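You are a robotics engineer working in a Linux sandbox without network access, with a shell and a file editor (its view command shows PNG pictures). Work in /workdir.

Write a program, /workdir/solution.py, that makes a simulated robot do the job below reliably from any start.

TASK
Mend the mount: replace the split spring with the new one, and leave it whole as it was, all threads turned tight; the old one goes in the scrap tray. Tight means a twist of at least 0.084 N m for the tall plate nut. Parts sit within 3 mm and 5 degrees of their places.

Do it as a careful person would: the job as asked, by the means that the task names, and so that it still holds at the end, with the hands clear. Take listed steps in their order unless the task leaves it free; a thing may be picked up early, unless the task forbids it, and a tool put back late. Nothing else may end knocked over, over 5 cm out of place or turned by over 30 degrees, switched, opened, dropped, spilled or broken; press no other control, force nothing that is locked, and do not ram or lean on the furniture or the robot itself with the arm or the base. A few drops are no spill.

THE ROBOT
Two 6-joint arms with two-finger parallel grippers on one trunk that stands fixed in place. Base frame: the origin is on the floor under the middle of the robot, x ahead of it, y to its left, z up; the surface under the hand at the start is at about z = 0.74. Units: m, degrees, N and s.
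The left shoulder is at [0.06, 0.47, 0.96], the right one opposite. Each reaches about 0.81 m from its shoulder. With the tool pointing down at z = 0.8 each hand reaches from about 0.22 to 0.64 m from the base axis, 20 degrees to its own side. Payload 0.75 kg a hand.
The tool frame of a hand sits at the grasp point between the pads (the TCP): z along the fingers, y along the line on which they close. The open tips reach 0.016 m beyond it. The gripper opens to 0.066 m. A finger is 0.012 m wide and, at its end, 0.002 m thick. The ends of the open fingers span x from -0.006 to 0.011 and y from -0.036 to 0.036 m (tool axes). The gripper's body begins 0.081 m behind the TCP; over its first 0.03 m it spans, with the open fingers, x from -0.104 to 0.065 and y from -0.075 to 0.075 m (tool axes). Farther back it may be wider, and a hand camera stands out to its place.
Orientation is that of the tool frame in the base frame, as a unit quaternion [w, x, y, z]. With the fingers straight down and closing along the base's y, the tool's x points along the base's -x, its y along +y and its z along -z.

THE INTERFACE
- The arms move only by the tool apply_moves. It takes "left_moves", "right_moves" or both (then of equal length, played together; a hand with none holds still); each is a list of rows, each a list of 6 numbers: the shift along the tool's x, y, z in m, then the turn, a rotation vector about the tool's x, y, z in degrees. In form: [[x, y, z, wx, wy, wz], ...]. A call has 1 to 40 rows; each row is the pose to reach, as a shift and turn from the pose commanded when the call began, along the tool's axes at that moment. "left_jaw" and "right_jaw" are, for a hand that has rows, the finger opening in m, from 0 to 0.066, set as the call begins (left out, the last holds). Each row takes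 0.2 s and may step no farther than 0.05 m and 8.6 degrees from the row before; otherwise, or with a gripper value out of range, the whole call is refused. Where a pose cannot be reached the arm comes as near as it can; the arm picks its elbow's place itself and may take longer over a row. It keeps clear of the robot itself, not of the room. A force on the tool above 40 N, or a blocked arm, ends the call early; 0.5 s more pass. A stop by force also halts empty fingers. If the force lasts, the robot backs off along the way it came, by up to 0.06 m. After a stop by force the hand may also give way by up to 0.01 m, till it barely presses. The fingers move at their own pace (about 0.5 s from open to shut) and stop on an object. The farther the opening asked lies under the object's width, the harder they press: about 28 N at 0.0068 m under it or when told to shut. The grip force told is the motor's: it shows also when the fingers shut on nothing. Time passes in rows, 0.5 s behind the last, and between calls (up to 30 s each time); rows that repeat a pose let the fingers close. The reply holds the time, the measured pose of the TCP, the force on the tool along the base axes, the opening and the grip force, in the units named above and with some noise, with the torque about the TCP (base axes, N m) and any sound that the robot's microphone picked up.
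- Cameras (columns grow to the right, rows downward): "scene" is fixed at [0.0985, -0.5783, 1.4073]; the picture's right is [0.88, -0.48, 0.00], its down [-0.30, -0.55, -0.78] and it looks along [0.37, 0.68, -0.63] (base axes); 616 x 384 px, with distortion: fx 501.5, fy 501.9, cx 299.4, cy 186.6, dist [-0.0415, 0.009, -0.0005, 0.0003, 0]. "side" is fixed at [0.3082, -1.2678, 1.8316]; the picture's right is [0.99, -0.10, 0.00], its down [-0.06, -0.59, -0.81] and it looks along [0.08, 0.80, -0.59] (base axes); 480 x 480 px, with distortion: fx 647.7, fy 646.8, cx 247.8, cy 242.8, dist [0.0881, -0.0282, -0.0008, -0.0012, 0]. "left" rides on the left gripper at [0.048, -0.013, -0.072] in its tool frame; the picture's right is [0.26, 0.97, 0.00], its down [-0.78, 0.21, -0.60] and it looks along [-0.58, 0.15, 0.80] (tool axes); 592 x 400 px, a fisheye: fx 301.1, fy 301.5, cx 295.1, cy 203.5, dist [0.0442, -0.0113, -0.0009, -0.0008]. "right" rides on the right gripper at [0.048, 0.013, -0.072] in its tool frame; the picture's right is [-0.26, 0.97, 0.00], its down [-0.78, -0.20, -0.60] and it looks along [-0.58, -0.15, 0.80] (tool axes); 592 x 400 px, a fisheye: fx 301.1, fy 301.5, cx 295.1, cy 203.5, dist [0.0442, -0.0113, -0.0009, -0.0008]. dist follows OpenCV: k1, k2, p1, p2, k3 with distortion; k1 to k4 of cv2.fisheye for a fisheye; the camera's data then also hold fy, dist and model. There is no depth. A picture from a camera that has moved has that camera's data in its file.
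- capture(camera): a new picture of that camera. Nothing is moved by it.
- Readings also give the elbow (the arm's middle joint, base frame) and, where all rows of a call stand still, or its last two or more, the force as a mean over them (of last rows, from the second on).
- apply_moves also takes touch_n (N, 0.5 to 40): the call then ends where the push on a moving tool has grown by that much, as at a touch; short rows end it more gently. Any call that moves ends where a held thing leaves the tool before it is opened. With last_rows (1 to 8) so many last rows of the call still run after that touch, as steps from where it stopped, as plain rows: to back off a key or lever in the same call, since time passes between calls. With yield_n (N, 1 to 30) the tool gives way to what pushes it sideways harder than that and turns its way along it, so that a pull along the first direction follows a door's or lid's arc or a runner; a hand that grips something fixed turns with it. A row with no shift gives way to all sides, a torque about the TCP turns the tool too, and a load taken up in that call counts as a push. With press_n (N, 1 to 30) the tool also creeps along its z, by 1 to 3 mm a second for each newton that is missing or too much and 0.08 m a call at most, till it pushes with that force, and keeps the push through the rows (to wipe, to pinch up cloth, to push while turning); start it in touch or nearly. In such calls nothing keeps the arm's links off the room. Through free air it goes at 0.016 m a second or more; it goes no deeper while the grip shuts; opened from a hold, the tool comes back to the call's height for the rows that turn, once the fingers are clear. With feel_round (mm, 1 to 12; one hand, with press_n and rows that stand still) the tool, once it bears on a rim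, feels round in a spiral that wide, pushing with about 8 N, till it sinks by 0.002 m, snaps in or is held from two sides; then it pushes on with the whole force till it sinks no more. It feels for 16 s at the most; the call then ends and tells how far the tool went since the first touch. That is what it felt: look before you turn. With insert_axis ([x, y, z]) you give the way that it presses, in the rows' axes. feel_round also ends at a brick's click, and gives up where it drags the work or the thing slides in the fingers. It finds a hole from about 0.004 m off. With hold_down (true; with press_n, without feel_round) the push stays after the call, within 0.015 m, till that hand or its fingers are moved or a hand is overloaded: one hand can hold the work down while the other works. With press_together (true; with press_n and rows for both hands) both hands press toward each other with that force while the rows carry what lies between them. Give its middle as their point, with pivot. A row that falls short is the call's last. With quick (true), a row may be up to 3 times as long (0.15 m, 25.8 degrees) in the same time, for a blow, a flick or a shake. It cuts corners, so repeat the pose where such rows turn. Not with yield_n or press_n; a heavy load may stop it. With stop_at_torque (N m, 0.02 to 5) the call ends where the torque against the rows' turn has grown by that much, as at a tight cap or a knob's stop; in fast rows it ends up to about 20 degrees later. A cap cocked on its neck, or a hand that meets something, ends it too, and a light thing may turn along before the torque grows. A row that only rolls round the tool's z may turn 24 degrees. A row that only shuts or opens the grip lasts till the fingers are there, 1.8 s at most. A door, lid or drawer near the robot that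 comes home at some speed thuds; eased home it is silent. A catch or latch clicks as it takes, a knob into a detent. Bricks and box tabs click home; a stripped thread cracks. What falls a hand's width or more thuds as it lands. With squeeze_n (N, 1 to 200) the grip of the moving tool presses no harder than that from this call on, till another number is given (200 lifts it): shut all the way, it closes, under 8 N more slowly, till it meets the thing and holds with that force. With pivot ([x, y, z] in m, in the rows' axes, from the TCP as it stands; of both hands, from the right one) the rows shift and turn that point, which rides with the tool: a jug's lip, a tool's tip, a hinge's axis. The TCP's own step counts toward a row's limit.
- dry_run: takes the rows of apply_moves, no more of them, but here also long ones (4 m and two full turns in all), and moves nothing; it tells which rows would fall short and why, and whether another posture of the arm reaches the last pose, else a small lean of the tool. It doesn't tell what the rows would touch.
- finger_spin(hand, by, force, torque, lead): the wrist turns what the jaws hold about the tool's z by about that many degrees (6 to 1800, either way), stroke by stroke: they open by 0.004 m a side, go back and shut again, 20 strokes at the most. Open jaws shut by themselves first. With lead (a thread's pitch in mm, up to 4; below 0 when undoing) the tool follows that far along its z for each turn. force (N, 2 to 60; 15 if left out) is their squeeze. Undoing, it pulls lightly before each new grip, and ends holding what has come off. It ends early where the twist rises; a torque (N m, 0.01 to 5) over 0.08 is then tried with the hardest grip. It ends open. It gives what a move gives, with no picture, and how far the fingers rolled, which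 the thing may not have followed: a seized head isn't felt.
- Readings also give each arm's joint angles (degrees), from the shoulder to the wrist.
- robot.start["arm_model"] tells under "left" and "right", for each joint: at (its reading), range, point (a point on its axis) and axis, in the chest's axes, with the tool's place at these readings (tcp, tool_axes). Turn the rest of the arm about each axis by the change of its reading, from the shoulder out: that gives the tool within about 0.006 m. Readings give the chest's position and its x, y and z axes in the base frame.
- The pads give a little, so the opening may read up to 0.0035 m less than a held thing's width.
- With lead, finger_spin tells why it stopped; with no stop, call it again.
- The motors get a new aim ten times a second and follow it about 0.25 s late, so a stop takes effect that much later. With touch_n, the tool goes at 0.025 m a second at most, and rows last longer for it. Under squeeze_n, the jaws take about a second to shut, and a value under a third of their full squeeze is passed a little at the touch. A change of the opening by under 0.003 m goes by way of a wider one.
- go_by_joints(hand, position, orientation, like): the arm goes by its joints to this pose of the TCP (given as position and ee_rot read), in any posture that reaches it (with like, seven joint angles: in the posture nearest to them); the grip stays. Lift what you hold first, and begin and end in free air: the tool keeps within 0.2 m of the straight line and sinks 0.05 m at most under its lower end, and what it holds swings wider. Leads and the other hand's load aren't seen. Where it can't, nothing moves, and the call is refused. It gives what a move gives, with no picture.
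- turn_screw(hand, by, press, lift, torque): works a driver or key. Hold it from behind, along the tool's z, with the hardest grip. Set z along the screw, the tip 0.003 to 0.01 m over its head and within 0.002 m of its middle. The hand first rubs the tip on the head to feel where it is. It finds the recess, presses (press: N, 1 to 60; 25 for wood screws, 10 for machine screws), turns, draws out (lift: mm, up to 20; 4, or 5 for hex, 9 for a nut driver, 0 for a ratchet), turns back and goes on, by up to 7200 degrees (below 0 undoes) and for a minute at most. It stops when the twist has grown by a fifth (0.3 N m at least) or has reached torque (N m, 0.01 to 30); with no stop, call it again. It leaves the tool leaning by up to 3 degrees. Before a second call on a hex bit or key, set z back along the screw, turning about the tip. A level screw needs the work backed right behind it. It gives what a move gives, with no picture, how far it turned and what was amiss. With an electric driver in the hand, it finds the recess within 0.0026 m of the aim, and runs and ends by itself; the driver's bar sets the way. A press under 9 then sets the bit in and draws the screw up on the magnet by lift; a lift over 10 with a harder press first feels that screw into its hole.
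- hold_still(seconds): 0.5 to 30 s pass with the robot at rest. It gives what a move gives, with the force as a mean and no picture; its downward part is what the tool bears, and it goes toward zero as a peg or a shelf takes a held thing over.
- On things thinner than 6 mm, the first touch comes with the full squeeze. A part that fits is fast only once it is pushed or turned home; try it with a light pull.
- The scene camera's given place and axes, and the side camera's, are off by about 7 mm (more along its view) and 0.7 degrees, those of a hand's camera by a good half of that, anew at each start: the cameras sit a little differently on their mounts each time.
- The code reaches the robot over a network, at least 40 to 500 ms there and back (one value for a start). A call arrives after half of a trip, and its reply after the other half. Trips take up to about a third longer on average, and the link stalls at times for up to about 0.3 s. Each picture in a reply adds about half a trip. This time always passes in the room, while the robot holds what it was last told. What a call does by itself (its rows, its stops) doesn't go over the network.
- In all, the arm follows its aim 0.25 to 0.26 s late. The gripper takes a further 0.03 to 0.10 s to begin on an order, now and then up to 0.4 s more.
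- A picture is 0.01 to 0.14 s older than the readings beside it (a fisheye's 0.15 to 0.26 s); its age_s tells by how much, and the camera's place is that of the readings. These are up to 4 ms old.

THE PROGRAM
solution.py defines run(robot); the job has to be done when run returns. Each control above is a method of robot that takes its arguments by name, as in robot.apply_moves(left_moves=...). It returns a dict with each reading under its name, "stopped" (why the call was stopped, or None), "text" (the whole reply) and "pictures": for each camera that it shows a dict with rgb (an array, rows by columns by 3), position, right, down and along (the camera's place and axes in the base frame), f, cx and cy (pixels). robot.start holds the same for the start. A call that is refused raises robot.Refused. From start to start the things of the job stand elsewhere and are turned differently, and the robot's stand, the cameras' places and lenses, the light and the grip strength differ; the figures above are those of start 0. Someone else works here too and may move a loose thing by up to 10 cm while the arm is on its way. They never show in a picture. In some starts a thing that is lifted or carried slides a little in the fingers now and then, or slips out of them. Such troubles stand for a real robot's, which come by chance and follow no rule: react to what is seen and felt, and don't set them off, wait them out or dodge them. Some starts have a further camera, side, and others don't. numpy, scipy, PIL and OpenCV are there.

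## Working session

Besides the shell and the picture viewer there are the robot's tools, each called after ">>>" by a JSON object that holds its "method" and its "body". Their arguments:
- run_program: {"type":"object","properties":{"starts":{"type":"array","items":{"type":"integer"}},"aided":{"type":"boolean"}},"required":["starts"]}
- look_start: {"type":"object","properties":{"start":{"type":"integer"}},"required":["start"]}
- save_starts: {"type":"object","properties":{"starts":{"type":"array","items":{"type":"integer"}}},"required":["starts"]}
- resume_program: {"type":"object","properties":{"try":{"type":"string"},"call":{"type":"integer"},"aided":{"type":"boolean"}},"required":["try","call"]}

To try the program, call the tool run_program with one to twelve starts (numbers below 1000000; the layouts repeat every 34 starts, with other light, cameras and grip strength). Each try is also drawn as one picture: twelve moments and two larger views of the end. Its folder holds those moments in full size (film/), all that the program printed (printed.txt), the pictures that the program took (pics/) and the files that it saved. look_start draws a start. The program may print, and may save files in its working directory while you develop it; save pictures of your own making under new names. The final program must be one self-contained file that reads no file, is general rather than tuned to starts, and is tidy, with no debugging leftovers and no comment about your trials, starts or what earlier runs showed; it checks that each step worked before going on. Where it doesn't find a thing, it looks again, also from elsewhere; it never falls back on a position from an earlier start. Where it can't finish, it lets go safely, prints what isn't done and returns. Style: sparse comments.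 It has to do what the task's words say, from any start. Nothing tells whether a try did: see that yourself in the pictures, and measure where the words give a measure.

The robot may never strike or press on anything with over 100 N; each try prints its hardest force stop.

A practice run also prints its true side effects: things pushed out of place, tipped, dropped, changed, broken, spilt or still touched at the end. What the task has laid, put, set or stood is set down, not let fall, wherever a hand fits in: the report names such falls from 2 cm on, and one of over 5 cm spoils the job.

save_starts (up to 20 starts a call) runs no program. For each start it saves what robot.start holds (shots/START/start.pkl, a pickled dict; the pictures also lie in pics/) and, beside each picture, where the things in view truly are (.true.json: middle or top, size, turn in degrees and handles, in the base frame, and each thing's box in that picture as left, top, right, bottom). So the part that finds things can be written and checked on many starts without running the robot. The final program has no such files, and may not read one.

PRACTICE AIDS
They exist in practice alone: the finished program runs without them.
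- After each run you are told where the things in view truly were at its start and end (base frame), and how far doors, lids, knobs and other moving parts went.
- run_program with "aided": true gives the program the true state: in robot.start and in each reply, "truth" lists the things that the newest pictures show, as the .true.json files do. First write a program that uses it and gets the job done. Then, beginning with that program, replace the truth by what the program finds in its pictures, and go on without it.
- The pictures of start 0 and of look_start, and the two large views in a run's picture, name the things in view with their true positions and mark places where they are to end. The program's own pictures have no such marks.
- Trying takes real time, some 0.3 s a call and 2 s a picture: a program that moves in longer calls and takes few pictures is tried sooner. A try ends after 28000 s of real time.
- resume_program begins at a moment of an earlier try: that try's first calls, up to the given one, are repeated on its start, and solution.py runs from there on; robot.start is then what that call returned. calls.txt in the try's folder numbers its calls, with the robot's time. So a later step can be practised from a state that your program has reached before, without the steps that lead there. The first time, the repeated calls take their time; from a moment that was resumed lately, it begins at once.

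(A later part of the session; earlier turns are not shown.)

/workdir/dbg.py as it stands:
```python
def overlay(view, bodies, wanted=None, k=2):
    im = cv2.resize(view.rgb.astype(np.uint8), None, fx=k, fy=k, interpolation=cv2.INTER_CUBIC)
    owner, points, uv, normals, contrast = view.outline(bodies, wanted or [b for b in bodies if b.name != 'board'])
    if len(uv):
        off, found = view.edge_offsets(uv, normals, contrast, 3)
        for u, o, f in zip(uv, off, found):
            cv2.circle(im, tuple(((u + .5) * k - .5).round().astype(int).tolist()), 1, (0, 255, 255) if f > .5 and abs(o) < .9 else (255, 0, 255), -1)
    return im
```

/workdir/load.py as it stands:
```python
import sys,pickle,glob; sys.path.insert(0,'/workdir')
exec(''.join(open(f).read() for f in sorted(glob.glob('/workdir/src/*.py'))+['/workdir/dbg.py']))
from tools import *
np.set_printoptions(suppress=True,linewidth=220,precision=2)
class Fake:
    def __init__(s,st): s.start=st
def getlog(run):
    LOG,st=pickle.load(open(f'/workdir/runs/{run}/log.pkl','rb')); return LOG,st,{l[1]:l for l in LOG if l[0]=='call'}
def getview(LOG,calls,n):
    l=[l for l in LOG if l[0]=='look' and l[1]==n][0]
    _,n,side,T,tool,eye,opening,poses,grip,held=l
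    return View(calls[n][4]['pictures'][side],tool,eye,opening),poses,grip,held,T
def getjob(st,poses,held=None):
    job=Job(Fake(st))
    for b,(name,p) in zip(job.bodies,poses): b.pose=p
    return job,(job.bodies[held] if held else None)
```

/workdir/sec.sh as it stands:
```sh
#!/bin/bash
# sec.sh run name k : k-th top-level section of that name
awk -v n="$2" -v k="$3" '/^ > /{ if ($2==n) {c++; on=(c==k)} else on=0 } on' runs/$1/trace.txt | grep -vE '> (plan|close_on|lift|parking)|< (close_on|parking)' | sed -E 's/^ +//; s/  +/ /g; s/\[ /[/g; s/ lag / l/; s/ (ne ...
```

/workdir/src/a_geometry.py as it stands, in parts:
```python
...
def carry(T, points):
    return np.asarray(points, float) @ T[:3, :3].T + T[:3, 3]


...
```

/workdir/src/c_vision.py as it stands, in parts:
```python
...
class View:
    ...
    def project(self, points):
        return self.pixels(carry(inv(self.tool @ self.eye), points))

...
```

```bash
cd /workdir && for s in 0 2 7 14; do for k in 1 2 3; do echo "== $s $k"; ./sec.sh 012_start$s put_on $k 130 | awk '/> present/{on=1} on' | grep -v LOOK | sed -E 's/ q6 -?[0-9]+ l-?[0-9.]+//; s/ T-?[0-9.]+$//; s/^#[0-9]+ //; s/ o[0-9.]+\/[0-9]+//; s/ [lr] H/ /' | grep -v '^>' | tr '\n' ';' | cut -c1-900; echo; done; done
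```

```text
== 0 1
move [0.6 0.6 81.4] y-90.1 Fz2;move [0.9 -0.3 72.2] y-90.0 Fz3;trim [-0.5 -1.2 67.2] y-90.0 Fz1;trim [0.2 -0.2 73.2] y-90.0 Fz0;move [0.2 0.1 63. ] y-90.0 Fz1;move [-0.8 0.9 62.7] y-90.1 Fz3;move [0.6 -0.4 59. ] y-90.0 Fz1;< bear_on True;move [-0.7 0.8 56.2] y-89.9 Fz2;move [0.2 -0.3 52.9] y-89.9 Fz2;move [0.6 0.5 50.4] y-90.3 Fz-0;move [0.2 -0.9 46.1] y-90.0 Fz0;move [0.3 -0.4 45.8] y-89.9 Fz3;move [0.5 0.8 45.4] y-89.8 Fz6;move [0.7 1.1 45.4] y-89.9 Fz12;jaws [-1.5 1.4 40.4] y-90.0 Fz2;move r t[-2.2 -3. 62.6] y90.1 Fz-5;

== 0 2
move [0.9 -46.1 80.2] y-179.8 Fz3;move [-0.2 -46. 71.3] y179.7 Fz2;move [-0.6 -46.1 62.9] y-179.9 Fz1;move [-0.3 -45.5 61.5] y-179.8 Fz2;move [0.1 -46. 58.3] y180.0 Fz3;< bear_on True;move [-0.2 -46.3 54.7] y180.0 Fz1;move [0.2 -44.9 53.6] y-179.7 Fz4;move [0.4 -45.2 49.7] y-179.9 Fz8;move [0.4 -45.1 49.6] y-179.9 Fz8;jaws [0.3 -45.3 47.4] y179.4 Fz5;move r t[-5.4 -46.9 77.7] y-1.7 Fz-4;

== 0 3
move [0.6 45.3 82.4] y-0.1 Fz3;move [0. 45.9 71.1] y0.1 Fz3;move [-0.7 46.5 62.6] y0.2 Fz2;move [-0.3 46.2 59.4] y0.2 Fz2;< bear_on True;move [0.7 45.3 58. ] y-0.1 Fz4;move [0.7 45.4 53.5] y0.0 Fz3;move [0.5 45.7 51.7] y-0.1 Fz2;move [0.4 45.5 50.9] y-0.1 Fz4;move [0.4 45.5 50.8] y-0.1 Fz9;jaws [1.3 46.3 50.5] y0.2 Fz7;move l t[3.2 48.9 73.1] y-179.9 Fz-5;

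== 2 1
move [0.8 -0.7 79. ] y-90.5 Fz1;move [0.8 -0.2 72.5] y-89.9 Fz3;trim [-0.3 0. 71.5] y-89.7 Fz2;move [0.5 0.4 64.2] y-90.2 Fz2;move [-0.8 0.3 62.5] y-89.9 Fz2;move [-0.6 -0.8 56.3] y-89.9 Fz2;< bear_on True;move [1.2 0.1 53.6] y-90.0 Fz2;move [0.9 0.2 50.9] y-90.1 Fz1;move [-0.4 0.2 45.5] y-89.9 Fz1;move [0.4 0.9 45.2] y-90.0 Fz5;move [0.6 0.9 45.1] y-90.2 Fz4;move [0.8 1. 45. ] y-90.1 Fz10;jaws [-0.1 -1.8 37.6] y-89.8 Fz3;move r t[-1.6 -5.7 62.2] y90.3 Fz-6;

== 2 2
move [-2.5 -47.5 79.2] y179.8 Fz-0;move [-0. -44.7 74.1] y179.9 Fz3;trim [-0.3 -46. 69.6] y-179.9 Fz2;move [1.5 -47.9 65.1] y179.7 Fz-2;move [-1.3 -45.3 61.9] y-179.9 Fz-3;move [0.3 -45.5 59.5] y179.8 Fz1;< bear_on True;move [-0.2 -45.8 55.9] y-179.8 Fz-0;move [0.2 -46.4 54.3] y180.0 Fz2;move [0.3 -46.3 51.4] y180.0 Fz4;move [0.4 -46.5 49.9] y180.0 Fz10;jaws [-0.3 -45.5 48.2] y-179.9 Fz6;move l t[-4.7 -43.9 79.4] y0.1 Fz-7;

== 2 3
move [0.9 44.8 82.3] y-0.0 Fz2;move [-2. 46.9 69.2] y0.1 Fz-0;trim [-0.9 46.4 69.6] y-0.1 Fz-0;move [1.1 44.9 69.2] y-0.1 Fz-3;move [-0. 46.1 65.2] y-0.1 Fz-2;move [-0.4 46.8 61.1] y0.3 Fz1;move [1.2 45.2 58.4] y-0.1 Fz1;< bear_on True;move [-0.1 45.8 56.1] y-0.1 Fz2;move [-0.2 45.3 53.3] y0.0 Fz3;move [-0. 46.4 50.5] y-0.1 Fz2;move [-0. 46.2 50.1] y0.0 Fz8;jaws [1. 46.4 50.2] y0.1 Fz8;move l t[1. 46.3 77.9] y179.9 Fz-5;

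== 7 1
move [-2.4 -1.2 80.8] y89.6 Fz2;move [1.5 0.5 70.3] y90.1 Fz3;trim [-1.2 0.2 68.6] y89.6 Fz1;trim [-1.7 0.7 69.9] y90.0 Fz0;trim [-1.4 0.3 70.5] y89.7 Fz1;trim [-1.3 1.8 70.7] y89.5 Fz0;trim [0.4 -1.2 72.2] y89.7 Fz1;trim [0.6 -1.3 71.4] y89.7 Fz1;move [0.3 -0.1 65. ] y90.1 Fz-6;move [-0. -0.3 64. ] y90.0 Fz1;move [-0.1 1.2 59.9] y90.1 Fz1;< bear_on True;move [1.3 -0.4 57.7] y90.1 Fz2;move [0.6 -0.2 56. ] y89.9 Fz2;move [0.3 -0. 53.4] y90.1 Fz3;move [-0. 0.9 49.2] y90.1 Fz2;move [0.1 -0.3 46.4] y90.1 Fz3;move [0.8 -0.3 45.5] y89.7 Fz7;jaws [0.8 -0.4 45.7] y89.5 Fz0;move l t[-0.4 10.8 72.1] y-90.2 Fz-6;

== 7 2
move [0.7 -47.8 80.1] y179.9 Fz-3;move [1.6 -46.5 72.9] y179.9 Fz1;trim [0. -45.5 71.2] y180.0 Fz1;move [-1.9 -45. 64.4] y-179.9 Fz3;move [0.2 -46.8 61.4] y179.9 Fz1;move [-0.6 -45.7 56.8] y179.9 Fz1;< bear_on True;move [0.2 -46.7 55.1] y-179.8 Fz2;move [0.3 -46.5 51.1] y179.8 Fz-1;move [0.3 -46.6 50.3] y179.8 Fz7;jaws [0.1 -46.8 50.6] y-179.8 Fz2;move l t[-1.1 -45.3 80.8] y0.4 Fz-5;

== 7 3
move [0.2 45.1 80.7] y0.1 Fz3;move [0.5 44.4 71.9] y0.0 Fz2;trim [0.4 46.1 70. ] y-0.3 Fz2;move [-0.2 46.6 65.6] y-0.0 Fz2;move [0.2 45.7 62.8] y0.2 Fz2;move [0.4 46.1 59.6] y-0.1 Fz2;< bear_on True;move [-0.6 46.3 56.5] y-0.0 Fz3;move [-0.7 46.2 51.6] y0.1 Fz2;move [-0.3 46.1 51.1] y0.2 Fz4;move [0.3 45.7 50.9] y-0.2 Fz8;jaws [1.2 44.1 50.9] y-0.3 Fz7;move l t[4.1 46.4 78.4] y-179.9 Fz-5;

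== 14 1
move [0.8 1.1 79.6] y-90.2 Fz-4;move [0.3 -0.5 71.3] y-90.0 Fz-3;trim [-0.4 0.3 71.6] y-89.7 Fz-4;move [-0.3 0.1 66.6] y-89.9 Fz0;move [-0.2 0.1 65.7] y-90.1 Fz2;move [-0.5 -0.7 63. ] y-90.0 Fz-0;move [0.5 1. 62.1] y-90.0 Fz1;move [0.2 -0.6 59.7] y-90.3 Fz1;< bear_on True;move [0. -0.7 57.5] y-89.9 Fz2;move [0.3 0.9 54.1] y-90.0 Fz2;move [-0.1 0.1 50.8] y-90.1 Fz2;move [0. -0.1 48.3] y-89.8 Fz1;move [-0.2 0.4 45.8] y-89.8 Fz4;move [0.1 0.3 45.6] y-90.2 Fz4;move [0.3 0.4 45.6] y-90.1 Fz10;jaws [-0.2 -0.3 41.9] y-90.0 Fz4;move r t[-0.7 -1.1 60.8] y89.8 Fz-5;

== 14 2
move [0.9 -43.6 82.4] y-179.8 Fz4;move [-0.8 -45.8 69.8] y-179.9 Fz2;move [0.6 -44.8 66.9] y-180.0 Fz2;move [-0.9 -46.2 64. ] y179.8 Fz2;move [-0.9 -46.5 59. ] y-180.0 Fz2;< bear_on True;move [-0.9 -46.2 55.6] y-180.0 Fz-1;move [0.5 -46.4 52.6] y179.8 Fz5;move [0.8 -46.3 52.6] y-180.0 Fz6;move [0.8 -46.2 52.6] y-180.0 Fz8;jaws [2. -47.3 52.6] y-179.7 Fz7;move r t[-2.5 -47.7 77.5] y-0.4 Fz-6;

== 14 3
move [1.4 45. 80.2] y0.1 Fz-1;move [0.7 44.7 72.9] y-0.1 Fz1;trim [0.5 45.7 71.1] y0.0 Fz2;trim [-0. 46.2 69.8] y0.0 Fz1;move [0.6 47.2 65.6] y0.1 Fz3;move [0.4 46.6 62.2] y-0.2 Fz1;move [0.4 46.5 59.1] y0.4 Fz3;< bear_on True;move [0.6 45. 56.2] y-0.2 Fz3;move [0.5 46.1 53.8] y0.0 Fz2;move [0.4 46.3 52.9] y0.1 Fz2;move [0.3 46.4 51.2] y0.1 Fz7;move [0.8 45.2 50.9] y0.3 Fz13;jaws [0. 41.4 50.9] y-0.2 Fz10;move l t[-0.7 45.3 75.6] y179.9 Fz-6;
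```

```bash
cd /workdir && python - <<'E'
exec(open('load.py').read())
import re
for run in ['012_start0','012_start2','012_start7','012_start14']:
    LOG,st,calls=getlog(run)
    S=[l for l in LOG if l[0]=='send']
    # screw-on totals
    tot=None
    for l in S:
        _,n,side,c0,q0,t0,cmds,q1,t1,r,k,held=l
        d=q1[5]-q0[5]
        if held=='nut' and d>320: 
            if tot is not None: print(run,'tot',tot)
            tot=[round(d)]
        elif tot is not None and 'stop_at_torque' in k:
            tot.append(round(d))
            if r: print(run,n,tot,sum(tot),'rows',len(cmds),r[:22]); tot=None
    # grip force dips while held
    for l in S:
        _,n,side,c0,q0,t0,cmds,q1,t1,r,k,held=l
        rep=calls[n][4]
        if held and k.get('jaw') is None and rep[side+'_gripper_force']<20: print('  dip',run,n,held,rep[side+'_gripper_width'],rep[side+'_gripper_force'])
E
./sec.sh 012_start2 screw_on 1 175 | sed -n 14,34p; cat runs/012_start2/calls.txt | sed -n 330,336p; tail -30 runs/012_start2/printed.txt | cut -c1-300
```

```text
012_start0 392 [332, 300, 299, 299, 299, 299, 300, 32] 2160 rows 39 stopped in row 6 (righ
012_start0 429 [332, 60] 392 rows 15 stopped in row 5 (righ
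012_start0 499 [332, 299, 299, 299, 299, 299, 299, 39] 2165 rows 39 stopped in row 7 (left
012_start0 552 [332, 299, 300, 299, 299, 300, 300, 32] 2161 rows 39 stopped in row 6 (left
012_start2 tot [332]
012_start2 466 [332, 300, 32] 664 rows 15 stopped in row 4 (left
012_start2 532 [331, 300, 299, 299, 299, 299, 299, 33] 2159 rows 39 stopped in row 6 (left
012_start2 587 [332, 300, 300, 300, 299, 300, 300, 40] 2171 rows 39 stopped in row 7 (left
012_start2 645 [332, 300, 299, 299, 299, 299, 300, 94] 2222 rows 39 stopped in row 14 (lef
  dip 012_start2 334 nut 0.0125 0.3
012_start7 406 [332, 300, 299, 299, 299, 299, 299, 40] 2167 rows 39 stopped in row 7 (left
012_start7 tot [332]
012_start7 468 [332, 299, 299, 299, 299, 300, 300, 49] 2177 rows 39 stopped in row 8 (left
012_start7 519 [332, 299, 299, 299, 299, 299, 299, 41] 2167 rows 39 stopped in row 7 (left
012_start7 578 [332, 300, 299, 299, 300, 57] 1587 rows 15 stopped in row 5 (left
012_start14 419 [332, 300, 299, 299, 300, 299, 299, 36] 2164 rows 39 stopped in row 7 (righ
012_start14 466 [332, 299, 299, 299, 300, 299, 300, 157] 2285 rows 39 stopped in row 22 (rig
012_start14 514 [331, 300, 299, 299, 300, 299, 299, 165] 2292 rows 39 stopped in row 23 (lef
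012_start14 581 [332, 300, 300, 300, 299, 299, 300, 41] 2171 rows 39 stopped in row 7 (left
#330 jaws l t[-133.7 -61.1 3.2] y-178.0 q6 -71 l0.5 o12.1/33 Fz2 T0.06
< pick left
#331 move l H[-135.5 -59.5 9.8] y1.9 q6 -71 l0.3 o12.1/33 Fz-5 T0.04
#332 move l H[-135.3 -60.7 18.9] y1.9 q6 -71 l-0.0 o12.1/33 Fz-6 T-0.02
#333 move l H[-134.7 -62.7 31.4] y2.0 q6 -71 l-0.0 o12.1/33 Fz-5 T0.02
#334 move l H[-135.4 -60.8 97.6] y2.1 q6 -71 l0.0 o12.5/0 Fz-6 T0.00
#335 move l H[-18.8 -44. 97. ] y0.1 q6 -58 l0.1 o12.0/33 Fz-0 T0.04
#336 roll l H[-15.8 -46.1 97.7] y108.1 q6 -166 l-0.3 o12.0/32 Fz0 T0.03
> present (left, [-20. -46. 66.]) t=732
#337 move l H[-23. -47.8 80.8] y108.3 q6 -166 l0.2 o12.0/33 Fz2 T-0.04
#338 LOOK corr [1.1 -0.6 -0.6 1.1 -0.4 0.2] mo160/268 pl75/78 nu18/28 nu21/27 grip [-1.7 0.2 -0.3 0. 0.7 0.1] H[-22.5 -46.5 80.5 -0.3 -0.6 108.4]
#339 move l H[-19.6 -45.3 71.4] y108.1 q6 -165 l0.3 o12.0/33 Fz2 T-0.04
#340 LOOK corr [0. 0.2 -0.2 0.1 0. 0. ] mo159/261 pl67/71 nu21/28 nu22/24 grip [0.3 0.1 -0.2 0. 0.1 0. ] H[-19.7 -45.4 71.4 0. 0.1 108.1]
#341 trim l H[-19.9 -45.5 70.1] y108.1 q6 -165 l0.2 o12.0/33 Fz2 T-0.01
> bear_on (left, [-20. -46. 66.]) t=739
#342 move l H[-20.9 -45.3 65.4] y108.1 q6 -165 l-0.1 o12.0/33 Fz3 T-0.04
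#343 move l H[-20.8 -45.2 63.7] y108.2 q6 -165 l-0.0 o12.0/33 Fz6 T0.02
#344 move l H[-20.6 -45.4 63.6] y108.2 q6 -165 l0.4 o12.0/33 Fz14 T0.02
#345 LOOK corr [-0.3 0.6 0. -0.1 -0.2 -0.1] mo153/244 pl64/68 nu20/29 nu13/17 grip [-0.3 -0. -0.1 -0. -0.2 0. ] H[-20.9 -44.6 63.7 0. -0.3 108.1]
#346 move l H[-20.8 -44.8 63.5] y107.8 q6 -165 l0.2 o12.0/33 Fz9 T-0.01
#347 move l H[-20.7 -45.1 63.3] y107.9 q6 -165 l-0.2 o12.0/34 Fz12 T-0.02
330 722.3 s apply_moves
331 723.7 s apply_moves
332 725.2 s apply_moves
333 726.7 s apply_moves
334 728.5 s apply_moves
335 730.4 s apply_moves
336 732.4 s apply_moves
done 653 1333.4
```

```bash
cd /workdir && ls runs/012_start2 | grep -v look_ | head -20; for s in 0 2 7 14; do grep -E "^ > unscrew|< comes_away|^ > screw_on" runs/012_start$s/trace.txt | sed -E 's/ *< comes_away //; s/^ > (unscrew|screw_on).*/|\1/' | tr '\n' ' '; echo; done; ./sec.sh 012_start7 unscrew 2 150
```

```text
calls.txt
film
film.png
log.pkl
pics
printed.txt
solution.py
trace.txt
|unscrew True |unscrew True |unscrew False True |unscrew True |screw_on False |screw_on False |screw_on False |screw_on False 
|unscrew True |unscrew True |unscrew True |unscrew True |screw_on True False |screw_on False |screw_on False |screw_on False 
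|unscrew True |unscrew True |unscrew True |unscrew True |screw_on False |screw_on True False |screw_on False |screw_on False 
|unscrew False False False True |unscrew False True |unscrew True |unscrew True |screw_on False |screw_on False |screw_on False |screw_on False 
> unscrew (nut[20. -46. 58.]) t=134
> round_nut (nut[20. -46. 58.], 135) t=134
> reach_for (left, nut[20. -46. 58.], [0. 0. 20.]) t=134
#57 move l t[-115.7 -41.2 102.7] y179.0 q6 -55 l-0.3 o23.0/0 Fz-5 T0.05
#58 move l t[19.4 -45.2 99.1] y5.3 q6 128 l0.3 o66.1/0 Fz-1 T0.02
#59 LOOK corr [0.9 -1.8 0.1 1.1 -0. 1.4] mo207/262 sp55/86 pl24/24 pl10/14 nu67/75 nu7/7 nu72/72 
#60 move l t[20.9 -47.3 86.1] y0.4 q6 135 l0.3 o23.0/0 Fz-1 T-0.01
#61 LOOK corr [-0.2 0.3 -0.4 0.1 0.2 -0.1] mo151/209 sp55/74 pl19/19 pl11/14 nu66/72 nu15/16 nu72/72 
#62 move l t[20. -46.8 76. ] y2.1 q6 133 l-0.3 o23.0/0 Fz4 T-0.03
#63 move l t[20.2 -45.4 61.5] y2.5 q6 133 l-0.4 o23.0/0 Fz3 T-0.01
< reach_for True
< round_nut left
#64 roll l t[19.8 -46.4 62. ] y-59.3 q6 -165 l-0.7 o12.0/33 Fz9 T-0.03
#65 roll l t[20.1 -43.2 58. ] y-178.0 q6 -46 l0.3 o22.9/0 Fz1 T0.01
#66 trim l t[19.2 -45.3 60.4] y-178.1 q6 -46 l0.2 o22.9/0 Fz-1 T0.02
#67 roll l t[19.8 -46.3 61.7] y-58.5 q6 -166 l-0.3 o11.9/33 Fz0 T-0.03
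#68 roll l t[19.8 -47.4 63.4] y2.1 q6 134 l0.4 o23.0/0 Fz1 T0.03
#69 roll l t[20.2 -46.5 64.3] y-58.9 q6 -165 l-0.6 o12.2/33 Fz6 T-0.02
#70 roll l t[20.5 -47.4 64.1] y1.8 q6 134 l0.1 o22.9/0 Fz2 T0.02
#71 roll l t[20.4 -47. 64.5] y-59.0 q6 -165 l-0.8 o12.1/33 Fz8 T-0.05
#72 roll l t[20.4 -47.4 64. ] y1.9 q6 134 l0.2 o23.2/0 Fz2 T-0.02
#73 roll l t[20.3 -46.9 64.6] y-58.8 q6 -165 l-0.6 o12.0/33 Fz5 T-0.02
#74 roll l t[20.2 -47.3 64.1] y1.9 q6 134 l0.2 o23.2/0 Fz1 T0.00
#75 roll l t[20. -46.7 64.9] y-58.5 q6 -166 l-0.3 o11.8/32 Fz3 T-0.03
#76 roll l t[19.9 -46.7 62.1] y1.8 q6 134 l0.0 o22.8/0 Fz1 T0.00
#77 trim l t[18.8 -45.6 64.7] y1.7 q6 134 l0.0 o22.8/0 Fz-2 T0.02
#78 roll l t[19.5 -45.7 65.9] y-59.0 q6 -165 l-0.7 o11.7/33 Fz2 T-0.03
#79 roll l t[18.9 -45.1 65.2] y2.1 q6 134 l0.4 o22.8/0 Fz-0 T0.01
#80 trim l t[19.7 -46.4 67. ] y1.7 q6 134 l-0.0 o22.8/0 Fz0 T-0.05
#81 roll l t[19.8 -46.7 67.4] y-58.8 q6 -166 l-0.4 o12.0/34 Fz0 T-0.01
> comes_away (left) t=210
#82 move l H[19.7 -46.1 76.4] y121.4 q6 -166 l-0.3 o12.0/33 Fz-5 T0.00
< comes_away True
< unscrew left
#83 move l H[20.1 -44.4 99.3] y121.4 q6 -166 l-0.4 o12.0/33 Fz-5 T0.02
```

```bash
cd /workdir && ./sec.sh 012_start14 unscrew 1 150 | sed -n 7,60p | cut -c1-110; ./sec.sh 012_start0 unscrew 3 150 | tail -16 | cut -c1-110
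```

```text
#6 move r t[-18.7 -45. 87.8] y117.8 q6 115 l0.1 o22.6/0 Fz4 T-0.02
#7 LOOK corr [2.2 3.3 -1.7 -0. -0.1 -0.6] mo124/173 sp44/45 pl15/15 nu61/76 
#8 move r t[-20. -45.2 73.7] y121.3 q6 112 l-0.4 o22.6/0 Fz3 T-0.01
#9 move r t[-19.8 -46.7 60.8] y121.3 q6 111 l-0.2 o22.7/0 Fz5 T-0.02
< reach_for True
< round_nut right
#10 roll r t[-21.4 -46.1 61.6] y38.3 q6 -166 l-0.3 o12.1/33 Fz8 T0.01
#11 roll r t[-17.8 -45.8 60.8] y-81.1 q6 -47 l0.6 o23.3/1 Fz3 T0.06
#12 trim r t[-18.8 -46.6 61.1] y-81.1 q6 -47 l0.6 o23.4/1 Fz4 T0.10
#13 roll r t[-19.4 -44.8 61. ] y37.8 q6 -166 l-0.4 o12.1/33 Fz6 T0.00
#14 roll r t[-25.5 -42.2 61. ] y99.6 q6 133 l0.9 o23.6/0 Fz1 T0.08
#15 trim r t[-25.1 -42.7 60.9] y99.5 q6 133 l-0.1 o23.2/0 Fz5 T0.03
#16 trim r t[-25.1 -42.8 61. ] y100.0 q6 132 l-0.2 o22.8/0 Fz5 T0.05
#17 trim r t[-22.1 -45.2 60.9] y100.2 q6 132 l0.3 o22.7/0 Fz6 T0.03
#18 trim r t[-17.2 -49. 61. ] y99.1 q6 132 l0.3 o22.8/0 Fz5 T0.03
#19 roll r t[-22.9 -48. 61.5] y38.8 q6 -167 l-0.4 o13.6/33 Fz11 T-0.09
#20 roll r t[-16.8 -50.6 61.1] y99.1 q6 132 l0.6 o22.4/0 Fz5 T0.04
#21 trim r t[-16. -51.2 61.3] y98.3 q6 132 l0.0 o23.0/1 Fz2 T0.05
#22 trim r t[-16.7 -48.6 62.8] y98.4 q6 131 l-0.2 o22.9/0 Fz1 T0.02
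#23 trim r t[-20.6 -45.1 63.9] y99.1 q6 129 l-0.2 o22.9/0 Fz2 T0.02
#24 trim r t[-20.5 -45.4 63.9] y99.1 q6 129 l-0.2 o22.9/0 Fz-1 T-0.01
#25 roll r t[-20.3 -45.5 64.1] y39.1 q6 -170 l-0.4 o12.6/33 Fz1 T-0.04
#26 roll r t[-20.4 -44.8 64.3] y99.8 q6 129 l0.6 o22.8/0 Fz1 T-0.03
#27 trim r t[-20.5 -44.8 64.3] y99.8 q6 129 l0.5 o22.8/0 Fz-0 T0.05
#28 trim r t[-22. -44.5 64.3] y99.6 q6 129 l0.5 o22.8/0 Fz1 T0.02
#29 trim r t[-20.9 -44.9 64.4] y99.5 q6 129 l0.5 o22.8/0 Fz2 T0.00
#30 trim r t[-21.4 -46.5 64.3] y99.0 q6 129 l0.0 o22.8/0 Fz0 T-0.03
#31 roll r t[-21.4 -46. 65. ] y38.6 q6 -170 l-0.8 o12.9/34 Fz3 T0.01
#32 roll r t[-21.7 -46.4 62.9] y99.6 q6 129 l0.6 o22.8/0 Fz0 T0.04
#33 trim r t[-22.5 -46.8 63.5] y99.3 q6 129 l0.3 o22.8/0 Fz-2 T-0.01
#34 trim r t[-21. -44.7 66.2] y99.3 q6 129 l-0.2 o22.8/0 Fz-1 T-0.07
#35 trim r t[-21.2 -45.1 67.9] y99.8 q6 129 l-0.0 o22.8/0 Fz-1 T-0.05
#36 trim r t[-21.2 -45.1 68.1] y99.4 q6 129 l0.3 o22.8/0 Fz1 T0.00
#37 roll r t[-20.4 -45.4 68.2] y38.9 q6 -170 l-0.6 o12.6/33 Fz2 T-0.05
#38 roll r t[-19.8 -44.9 67.6] y99.6 q6 129 l0.4 o22.6/0 Fz1 T0.02
#39 trim r t[-20.4 -43.8 67.8] y99.1 q6 129 l0.1 o22.6/0 Fz0 T0.00
#40 trim r t[-23.4 -45.1 67.9] y99.7 q6 128 l0.0 o22.6/0 Fz1 T-0.02
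#41 trim r t[-22.1 -46.2 68.1] y99.3 q6 129 l0.0 o22.6/0 Fz0 T-0.04
#42 trim r t[-20.2 -44.7 67.6] y99.8 q6 128 l0.0 o22.6/0 Fz2 T-0.01
#43 roll r t[-20.3 -45.2 67.2] y39.5 q6 -171 l-0.7 o12.5/33 Fz3 T0.00
#44 roll r t[-19.8 -45. 66.3] y100.2 q6 128 l0.3 o22.9/0 Fz2 T0.07
#45 trim r t[-20.9 -44.8 66.1] y100.0 q6 128 l0.2 o22.9/0 Fz0 T0.02
#46 trim r t[-23.2 -46.7 67.4] y99.9 q6 128 l0.1 o22.9/0 Fz-1 T-0.01
#47 trim r t[-21.8 -45.3 70.5] y100.0 q6 128 l0.1 o22.9/0 Fz0 T-0.01
#48 trim r t[-21.7 -45.3 70.6] y100.0 q6 128 l0.1 o22.9/0 Fz2 T0.01
#49 roll r t[-20.9 -45.9 70.4] y39.5 q6 -171 l-0.7 o12.5/33 Fz3 T0.03
> comes_away (right) t=94
#50 move r H[-22.2 -46.1 66.2] y-140.3 q6 -171 l0.1 o12.4/34 Fz-15 T-0.02
#51 comes_away r H[-21.9 -46.2 66.2] y-140.3 q6 -171 l-0.2 o12.4/33 Fz5 T0.03
< comes_away False
#52 roll r t[-20.8 -44.4 67.9] y99.9 q6 128 l0.3 o22.5/0 Fz1 T-0.01
#53 trim r t[-21.3 -45. 67.8] y99.9 q6 128 l0.4 o22.5/0 Fz-0 T-0.05
#54 trim r t[-22.3 -46.2 70.7] y99.7 q6 129 l0.3 o22.5/0 Fz0 T0.02
#55 trim r t[-22.5 -46.2 69.8] y99.7 q6 129 l0.2 o22.5/0 Fz1 T0.05
#125 trim l t[-21.6 47.2 64.6] y-10.8 q6 134 l0.1 o23.2/0 Fz-1 T-0.03
#126 roll l t[-20.9 47.3 65.8] y-71.1 q6 -166 l-0.4 o12.3/28 Fz1 T-0.01
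#127 roll l t[-20.5 46.6 66.1] y-10.7 q6 134 l0.1 o23.3/0 Fz2 T0.02
#128 roll l t[-20.6 46.7 66.1] y-71.2 q6 -166 l-0.4 o12.2/28 Fz3 T0.02
> comes_away (left) t=334
#129 move l H[-21.5 47.5 65.8] y108.8 q6 -166 l0.1 o12.2/28 Fz-16 T-0.04
#130 comes_away l H[-21.6 47.5 65.8] y109.0 q6 -166 l-0.2 o12.2/28 Fz1 T-0.04
< comes_away False
#131 roll l t[-21.5 47.3 65.6] y-10.6 q6 134 l0.2 o23.1/0 Fz-0 T-0.03
#132 trim l t[-20.4 45.7 68.8] y-10.7 q6 134 l0.0 o23.1/0 Fz-0 T0.01
#133 roll l t[-20.8 45.7 69.1] y-71.2 q6 -166 l-0.4 o11.9/28 Fz0 T0.01
> comes_away (left) t=345
#134 move l H[-19.5 45.7 74.9] y109.1 q6 -166 l0.0 o11.9/28 Fz-5 T0.03
< comes_away True
< unscrew left
#135 move l H[-19.4 46. 98.1] y109.2 q6 -166 l0.3 o11.9/28 Fz-6 T0.00
```

```bash
cd /workdir && ./sec.sh 012_start14 unscrew 1 150 | sed -n 61,100p | cut -c1-110; python - <<'E'
exec(open('load.py').read())
LOG,st,calls=getlog('012_start14')
for l in LOG:
    if l[0]=='send' and 9<=l[1]<=32:
        _,n,side,c0,q0,t0,cmds,q1,t1,r,k,held=l
        print(n,'cmd',cmds[-1].round(1),'q',q1.round(1),'lag',(cmds[-1]-q1).round(1), calls[n][4]['time_s'])
E
```

```text
#56 trim r t[-21.5 -44.8 69.7] y99.7 q6 129 l0.2 o22.5/0 Fz1 T0.00
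#57 roll r t[-20.5 -46.1 69.6] y39.2 q6 -171 l-0.5 o12.0/33 Fz2 T0.02
> comes_away (right) t=107
#58 move r H[-20.7 -45.4 67.6] y-140.9 q6 -171 l0.2 o12.0/33 Fz-7 T-0.03
#59 comes_away r H[-19.2 -43.3 68.8] y-140.7 q6 -171 l-0.1 o12.0/33 Fz2 T0.01
< comes_away False
#60 roll r t[-20.7 -43.9 70.7] y-80.3 q6 -52 l0.4 o23.2/0 Fz2 T-0.01
#61 trim r t[-22.2 -45.9 69.8] y-80.3 q6 -51 l0.4 o23.2/0 Fz0 T-0.02
#62 trim r t[-21.7 -44.6 69.8] y-80.5 q6 -51 l0.2 o23.2/0 Fz1 T0.09
#63 trim r t[-21.7 -44. 69.8] y-80.6 q6 -51 l0.2 o23.2/0 Fz1 T-0.01
#64 trim r t[-21.5 -44.5 69.6] y-80.5 q6 -51 l0.2 o23.2/0 Fz2 T-0.05
#65 roll r t[-23.6 -48. 68.5] y39.2 q6 -170 l-0.7 o12.7/33 Fz5 T-0.02
> comes_away (right) t=116
#66 move r H[-20.3 -45.3 66.9] y-141.0 q6 -171 l-0.0 o12.2/33 Fz-9 T0.02
#67 comes_away r H[-19.4 -43.1 70.2] y-140.7 q6 -171 l-0.0 o12.1/34 Fz2 T0.01
< comes_away False
#68 roll r t[-21.9 -45.8 70.5] y-80.3 q6 -51 l0.3 o23.1/0 Fz2 T0.03
#69 trim r t[-21.9 -45.8 70.3] y-80.5 q6 -51 l0.2 o23.1/0 Fz2 T0.01
#70 trim r t[-21.9 -45.8 70.2] y-80.5 q6 -51 l0.2 o23.1/0 Fz1 T0.03
#71 trim r t[-22. -45.9 70.1] y-80.5 q6 -51 l0.1 o23.1/0 Fz2 T0.03
#72 trim r t[-21.9 -45.7 69.9] y-80.5 q6 -51 l0.1 o23.1/0 Fz2 T-0.02
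#73 roll r t[-22.6 -47.4 69.3] y39.0 q6 -170 l-0.7 o12.8/33 Fz3 T0.00
> comes_away (right) t=125
#74 move r H[-20.3 -44.9 70.7] y-140.9 q6 -171 l-0.1 o12.3/33 Fz-5 T0.00
< comes_away True
< unscrew right
#75 move r H[-21.1 -44.3 99.8] y-140.7 q6 -171 l0.2 o12.2/33 Fz-6 T0.01
9 cmd [ 54.5  47.6  60.3  -1.3  72.6 111.1] q [ 54.7  47.8  60.6  -1.5  72.6 111.3] lag [-0.2 -0.2 -0.4  0.3 -0.  -0.2] 19.4
10 cmd [  54.5   47.6   60.3   -1.3   72.6 -166. ] q [  54.8   47.9   60.3   -1.2   73.1 -165.7] lag [-0.2 -0.3 -0.1 -0.  -0.5 -0.3] 22.9
11 cmd [ 54.5  47.6  60.3  -1.3  72.6 -46. ] q [ 54.5  48.   60.3  -1.4  72.5 -46.6] lag [-0.  -0.4 -0.   0.1  0.1  0.6] 25.1
12 cmd [ 54.5  47.6  60.3  -0.7  73.3 -46. ] q [ 54.5  48.   60.2  -1.2  72.9 -46.6] lag [ 0.  -0.4  0.   0.5  0.4  0.6] 25.9
13 cmd [  54.5   47.6   60.3   -0.7   73.3 -166. ] q [  54.5   48.    60.1   -0.8   72.7 -165.6] lag [ 0.  -0.4  0.1  0.   0.6 -0.4] 28.0
14 cmd [ 54.5  47.6  60.3  -0.7  73.3 134. ] q [ 55.1  48.   60.2  -0.6  73.  133.1] lag [-0.6 -0.4  0.  -0.1  0.3  0.9] 31.8
15 cmd [ 53.8  47.6  60.3  -0.7  73.3 133.1] q [ 55.   48.   60.2  -0.5  73.  133.1] lag [-1.2 -0.4  0.  -0.2  0.3 -0.1] 32.8
16 cmd [ 53.2  47.6  60.3  -0.7  73.3 132.3] q [ 55.   48.   60.3  -0.4  73.1 132.4] lag [-1.7 -0.4  0.  -0.4  0.2 -0.2] 33.8
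17 cmd [ 52.6  47.6  60.3  -0.7  73.3 132.1] q [ 54.5  48.   60.2  -0.3  73.1 131.8] lag [-1.9 -0.4  0.  -0.4  0.2  0.3] 34.8
18 cmd [ 52.5  47.6  60.3  -0.7  73.3 132.7] q [ 53.9  48.   60.2  -0.3  73.1 132.4] lag [-1.4 -0.4  0.  -0.4  0.2  0.3] 35.6
19 cmd [  52.5   47.6   60.3   -0.7   73.3 -167.3] q [  54.4   47.9   60.2   -0.1   73.9 -166.9] lag [-1.9 -0.3  0.  -0.6 -0.6 -0.4] 39.5
20 cmd [ 52.5  47.6  60.3  -0.7  73.3 132.7] q [ 53.8  47.9  60.4  -0.4  73.2 132.1] lag [-1.3 -0.3 -0.2 -0.4  0.1  0.6] 43.2
21 cmd [ 52.5  47.6  59.2   0.9  73.7 131.9] q [ 53.1  48.   60.1   1.   73.6 131.9] lag [-0.7 -0.5 -0.8 -0.1  0.1  0. ] 44.2
22 cmd [ 52.5  47.6  58.7   3.   74.  130.4] q [ 52.6  48.2  59.5   3.   73.9 130.6] lag [-0.1 -0.6 -0.8 -0.   0.1 -0.2] 45.2
23 cmd [ 52.5  47.6  58.7   4.6  74.  129.2] q [ 52.6  48.2  59.4   4.5  74.  129.4] lag [-0.1 -0.6 -0.7  0.1  0.  -0.2] 46.1
24 cmd [ 52.5  47.6  58.7   4.8  74.1 129.2] q [ 52.5  48.2  59.3   4.6  74.1 129.4] lag [-0.1 -0.6 -0.6  0.2 -0.  -0.2] 46.9
25 cmd [  52.5   47.6   58.7    4.8   74.1 -170.8] q [  52.5   48.3   59.2    4.5   74.2 -170.4] lag [-0.1 -0.7 -0.5  0.2 -0.1 -0.4] 50.9
26 cmd [ 52.5  47.6  58.7   4.8  74.1 129.2] q [ 52.5  48.3  59.1   4.7  74.3 128.6] lag [-0.  -0.7 -0.4  0.  -0.2  0.6] 54.7
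27 cmd [ 52.5  47.6  58.7   4.9  74.4 129.2] q [ 52.5  48.3  59.1   4.7  74.3 128.7] lag [-0.1 -0.7 -0.4  0.2  0.1  0.5] 55.5
28 cmd [ 52.5  47.6  58.7   5.   74.6 129.2] q [ 52.5  48.3  59.1   5.1  74.4 128.7] lag [-0.1 -0.7 -0.4 -0.   0.1  0.5] 56.2
29 cmd [ 52.4  47.6  58.7   5.   74.6 129.2] q [ 52.4  48.3  59.1   5.1  74.4 128.7] lag [-0.  -0.7 -0.4 -0.1  0.2  0.5] 57.0
30 cmd [ 52.4  47.6  58.7   5.   74.7 129.2] q [ 52.4  48.3  59.    5.   74.9 129.2] lag [ 0.  -0.8 -0.3  0.  -0.2  0. ] 57.8
31 cmd [  52.4   47.6   58.7    5.    74.7 -170.8] q [  52.4   48.4   58.8    4.9   75.1 -170. ] lag [-0.  -0.8 -0.1  0.1 -0.4 -0.8] 61.6
32 cmd [ 52.4  47.6  58.7   5.   74.7 129.2] q [ 52.4  48.4  59.2   5.   74.6 128.6] lag [-0.  -0.8 -0.5  0.   0.1  0.6] 65.5
```

```bash
cd /workdir && for s in 0 2 7 14; do for k in 1 2 3 4; do ./sec.sh 012_start$s set_down $k 200 | grep -E "LOOK.*grip|move . H" | sed -E 's/corr.*grip/grip/; s/ q6.*o1/ o1/; s/^#[0-9]+ //; s/ T-?[0-9.]+$//; s/\] H\[.*/]/' | sed -n '2p;4p;$p' | tr '\n' ';'; echo; done; done; sed -n 1,16p runs/012_start14/trace.txt | cut -c1-170
```

```text
LOOK grip [0. -0. 0.1 0. -1.7 -0. ];LOOK grip [-0.2 -0.1 0. 0. -0.9 -0. ];move r H[-100.3 -28. 0.1] y0.0 o12.0/28 Fz8;
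LOOK grip [0.3 -0.1 0. -0. -0.4 -0. ];LOOK grip [-0.3 -0. 0.1 0. -1.4 -0. ];move r H[-99.4 13.6 -1.4] y0.1 o12.1/28 Fz14;
LOOK grip [-1.6 -0.1 0.1 -0. -0. 0. ];LOOK grip [-0.3 0.1 0. 0. -0.6 0. ];move l H[-98.7 51.6 -0.5] y0.4 o11.9/28 Fz12;
LOOK grip [0.1 -0.1 0.1 -0. -1.6 0. ];LOOK grip [-0.2 0.1 0.1 -0. -0.9 0.1];move l H[-100.9 93. 4.2] y-59.3 o12.3/28 Fz13;
LOOK grip [0.4 -0.1 0.1 -0. -0.9 0. ];LOOK grip [-0.1 -0.1 0.2 -0. -0.9 -0. ];move l H[-134.1 -59.9 -0.4] y0.2 o12.0/34 Fz9;
LOOK grip [1. -0.1 0.2 -0. -1.2 -0. ];LOOK grip [-0.3 -0.1 0.2 0. -0.9 -0. ];move l H[-134.7 -20.6 0.8] y-0.1 o12.0/33 Fz8;
LOOK grip [-0.1 -0.1 0.2 -0. -0.5 -0. ];LOOK grip [-0.2 -0. 0.1 -0. -1.8 -0. ];move l H[-136.4 61.6 1.2] y-0.1 o12.1/33 Fz17;
LOOK grip [0.1 -0. 0.2 -0. -1. -0. ];LOOK grip [-0.3 -0. 0.2 0. -1.4 -0. ];move l H[-134.8 19.9 0.5] y0.0 o12.0/33 Fz8;
LOOK grip [0.2 -0. 0.1 0. -0.7 0. ];LOOK grip [-0.2 0. 0.1 -0. -0.9 0. ];move l H[-111.1 -44.3 0.3] y-0.4 o11.8/33 Fz8;
LOOK grip [1.3 -0.2 0.2 -0. -0.8 0. ];LOOK grip [-0.3 -0.1 0.2 -0. -1.1 0. ];move l H[-112. -82.7 2.1] y59.9 o12.0/33 Fz12;
LOOK grip [0.3 -0. 0.1 -0. -1.1 0. ];LOOK grip [0. -0.1 0. 0. -0.2 -0. ];move l H[-113.1 37.4 0.6] y-0.3 o12.2/33 Fz16;
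LOOK grip [0.1 -0.1 0.1 -0. -0.7 0. ];LOOK grip [-0.1 0.1 0.1 -0. -0.9 0. ];move l H[-114.2 -2.6 0.5] y0.0 o11.8/33 Fz8;
LOOK grip [-3.4 -0.3 0. -0.1 0.3 -0. ];LOOK grip [-0. -0.1 -0. -0. -0.1 -0. ];move r H[-135.2 -59.5 -1.4] y-0.3 o12.2/33 Fz10;
LOOK grip [0. 0. 0. 0. 0. 0.];LOOK grip [-3.2 -0. -0.1 0. 0.1 -0. ];move r H[-135.2 -19.4 -2.6] y-0.2 o13.7/33 Fz13;
LOOK grip [0. 0. 0. 0. 0. 0.];LOOK grip [0. 0. 0. 0. 0. 0.];move l H[-135. 60.5 1.6] y0.0 o12.0/33 Fz14;
LOOK grip [0. 0. 0. 0. 0. 0.];LOOK grip [0. 0. 0. 0. 0. 0.];move l H[-135. 20.4 0.1] y0.2 o11.8/33 Fz8;
 > get_bearings (left) t=0
  > find_mount (left, <<run_path>.View object at 0x7) t=0
  < find_mount True
 > get_bearings (right) t=6
  > find_mount (right, <<run_path>.View object at 0x7) t=6
  < find_mount True
 > draw_near () t=10
 > unscrew (nut[-20. -46.  58.]) t=10
  > round_nut (nut[-20. -46.  58.], 135) t=10
   > reach_for (right, nut[-20. -46.  58.], [ 0.  0. 20.]) t=10
    #3 move l t[-143.1  247.   250.5] y-177.1 q6 -45 lag -0.0 o66.0/0 Fz3 T0.02
    #4 move r t[-21.3 -47.  101.5] y120.1 q6 113 lag 0.1 o66.0/0 Fz0 T0.01
    #5 LOOK corr [-2.9  4.1  6.4 -0.3  0.3  0.8] mo159/201 ne79/151 sp44/44 pl26/27 pl0/1 nu53/74 nu49/56 
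    #6 move r t[-18.7 -45.   87.8] y117.8 q6 115 lag 0.1 o22.6/0 Fz4 T-0.02
    #7 LOOK corr [ 2.2  3.3 -1.7 -0.  -0.1 -0.6] mo124/173 ne41/93 sp44/45 pl15/15 nu61/76 
    #8 move r t[-20.  -45.2  73.7] y121.3 q6 112 lag -0.4 o22.6/0 Fz3 T-0.01
```

```bash
cd /workdir && python - <<'E'
exec(open('load.py').read())
ims=[cv2.imread(f'runs/012_start14/look_{n:04d}.jpg') for n in (5,7)]
cv2.imwrite('tmp/a.png',np.hstack([cv2.resize(i,None,fx=.75,fy=.75,interpolation=cv2.INTER_AREA) for i in ims]))
E
```

```text
(no output)
```

View /workdir/tmp/a.png

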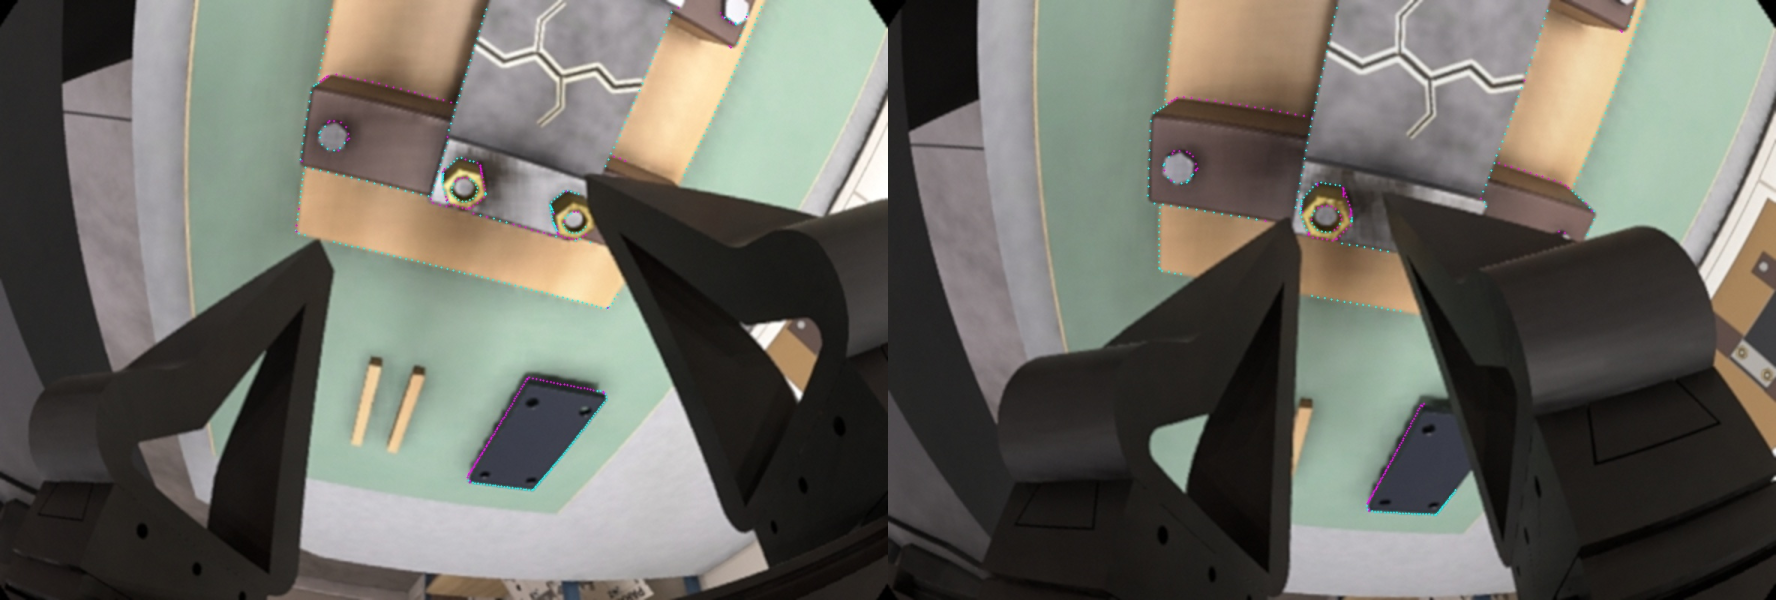

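```bash
cd /workdir && python - <<'E'
exec(open('load.py').read())
ims=[]
for run in ['012_start14','012_start2','012_start0','012_start7']:
    LOG,st,calls=getlog(run)
    L=[l for l in LOG if l[0]=='look' and l[9] is not None and l[7][l[9]][0]=='nut']
    pick=[L[k] for k in ((0,3,4,7,9,10) if run!='012_start2' else (0,3,8,9,10,11))]
    for l in pick:
        n=l[1]
        im=cv2.imread(f'runs/{run}/look_{n:04d}.jpg')
        view,poses,grip,held,T=getview(LOG,calls,n)
        c=(view.project(carry(view.tool,[(0,0,10)]))[0]*2).astype(int)
        crop=im[c[1]-110:c[1]+110,c[0]-110:c[0]+110]
        crop=cv2.resize(crop,(300,300),interpolation=cv2.INTER_CUBIC); cv2.putText(crop,f'{run[9:]} {n}',(3,18),0,.6,(0,255,0),1); ims.append(crop)
cv2.imwrite('tmp/a.png',np.vstack([np.hstack(ims[k:k+6]) for k in range(0,24,6)]))
E
```

```text
(no output)
```

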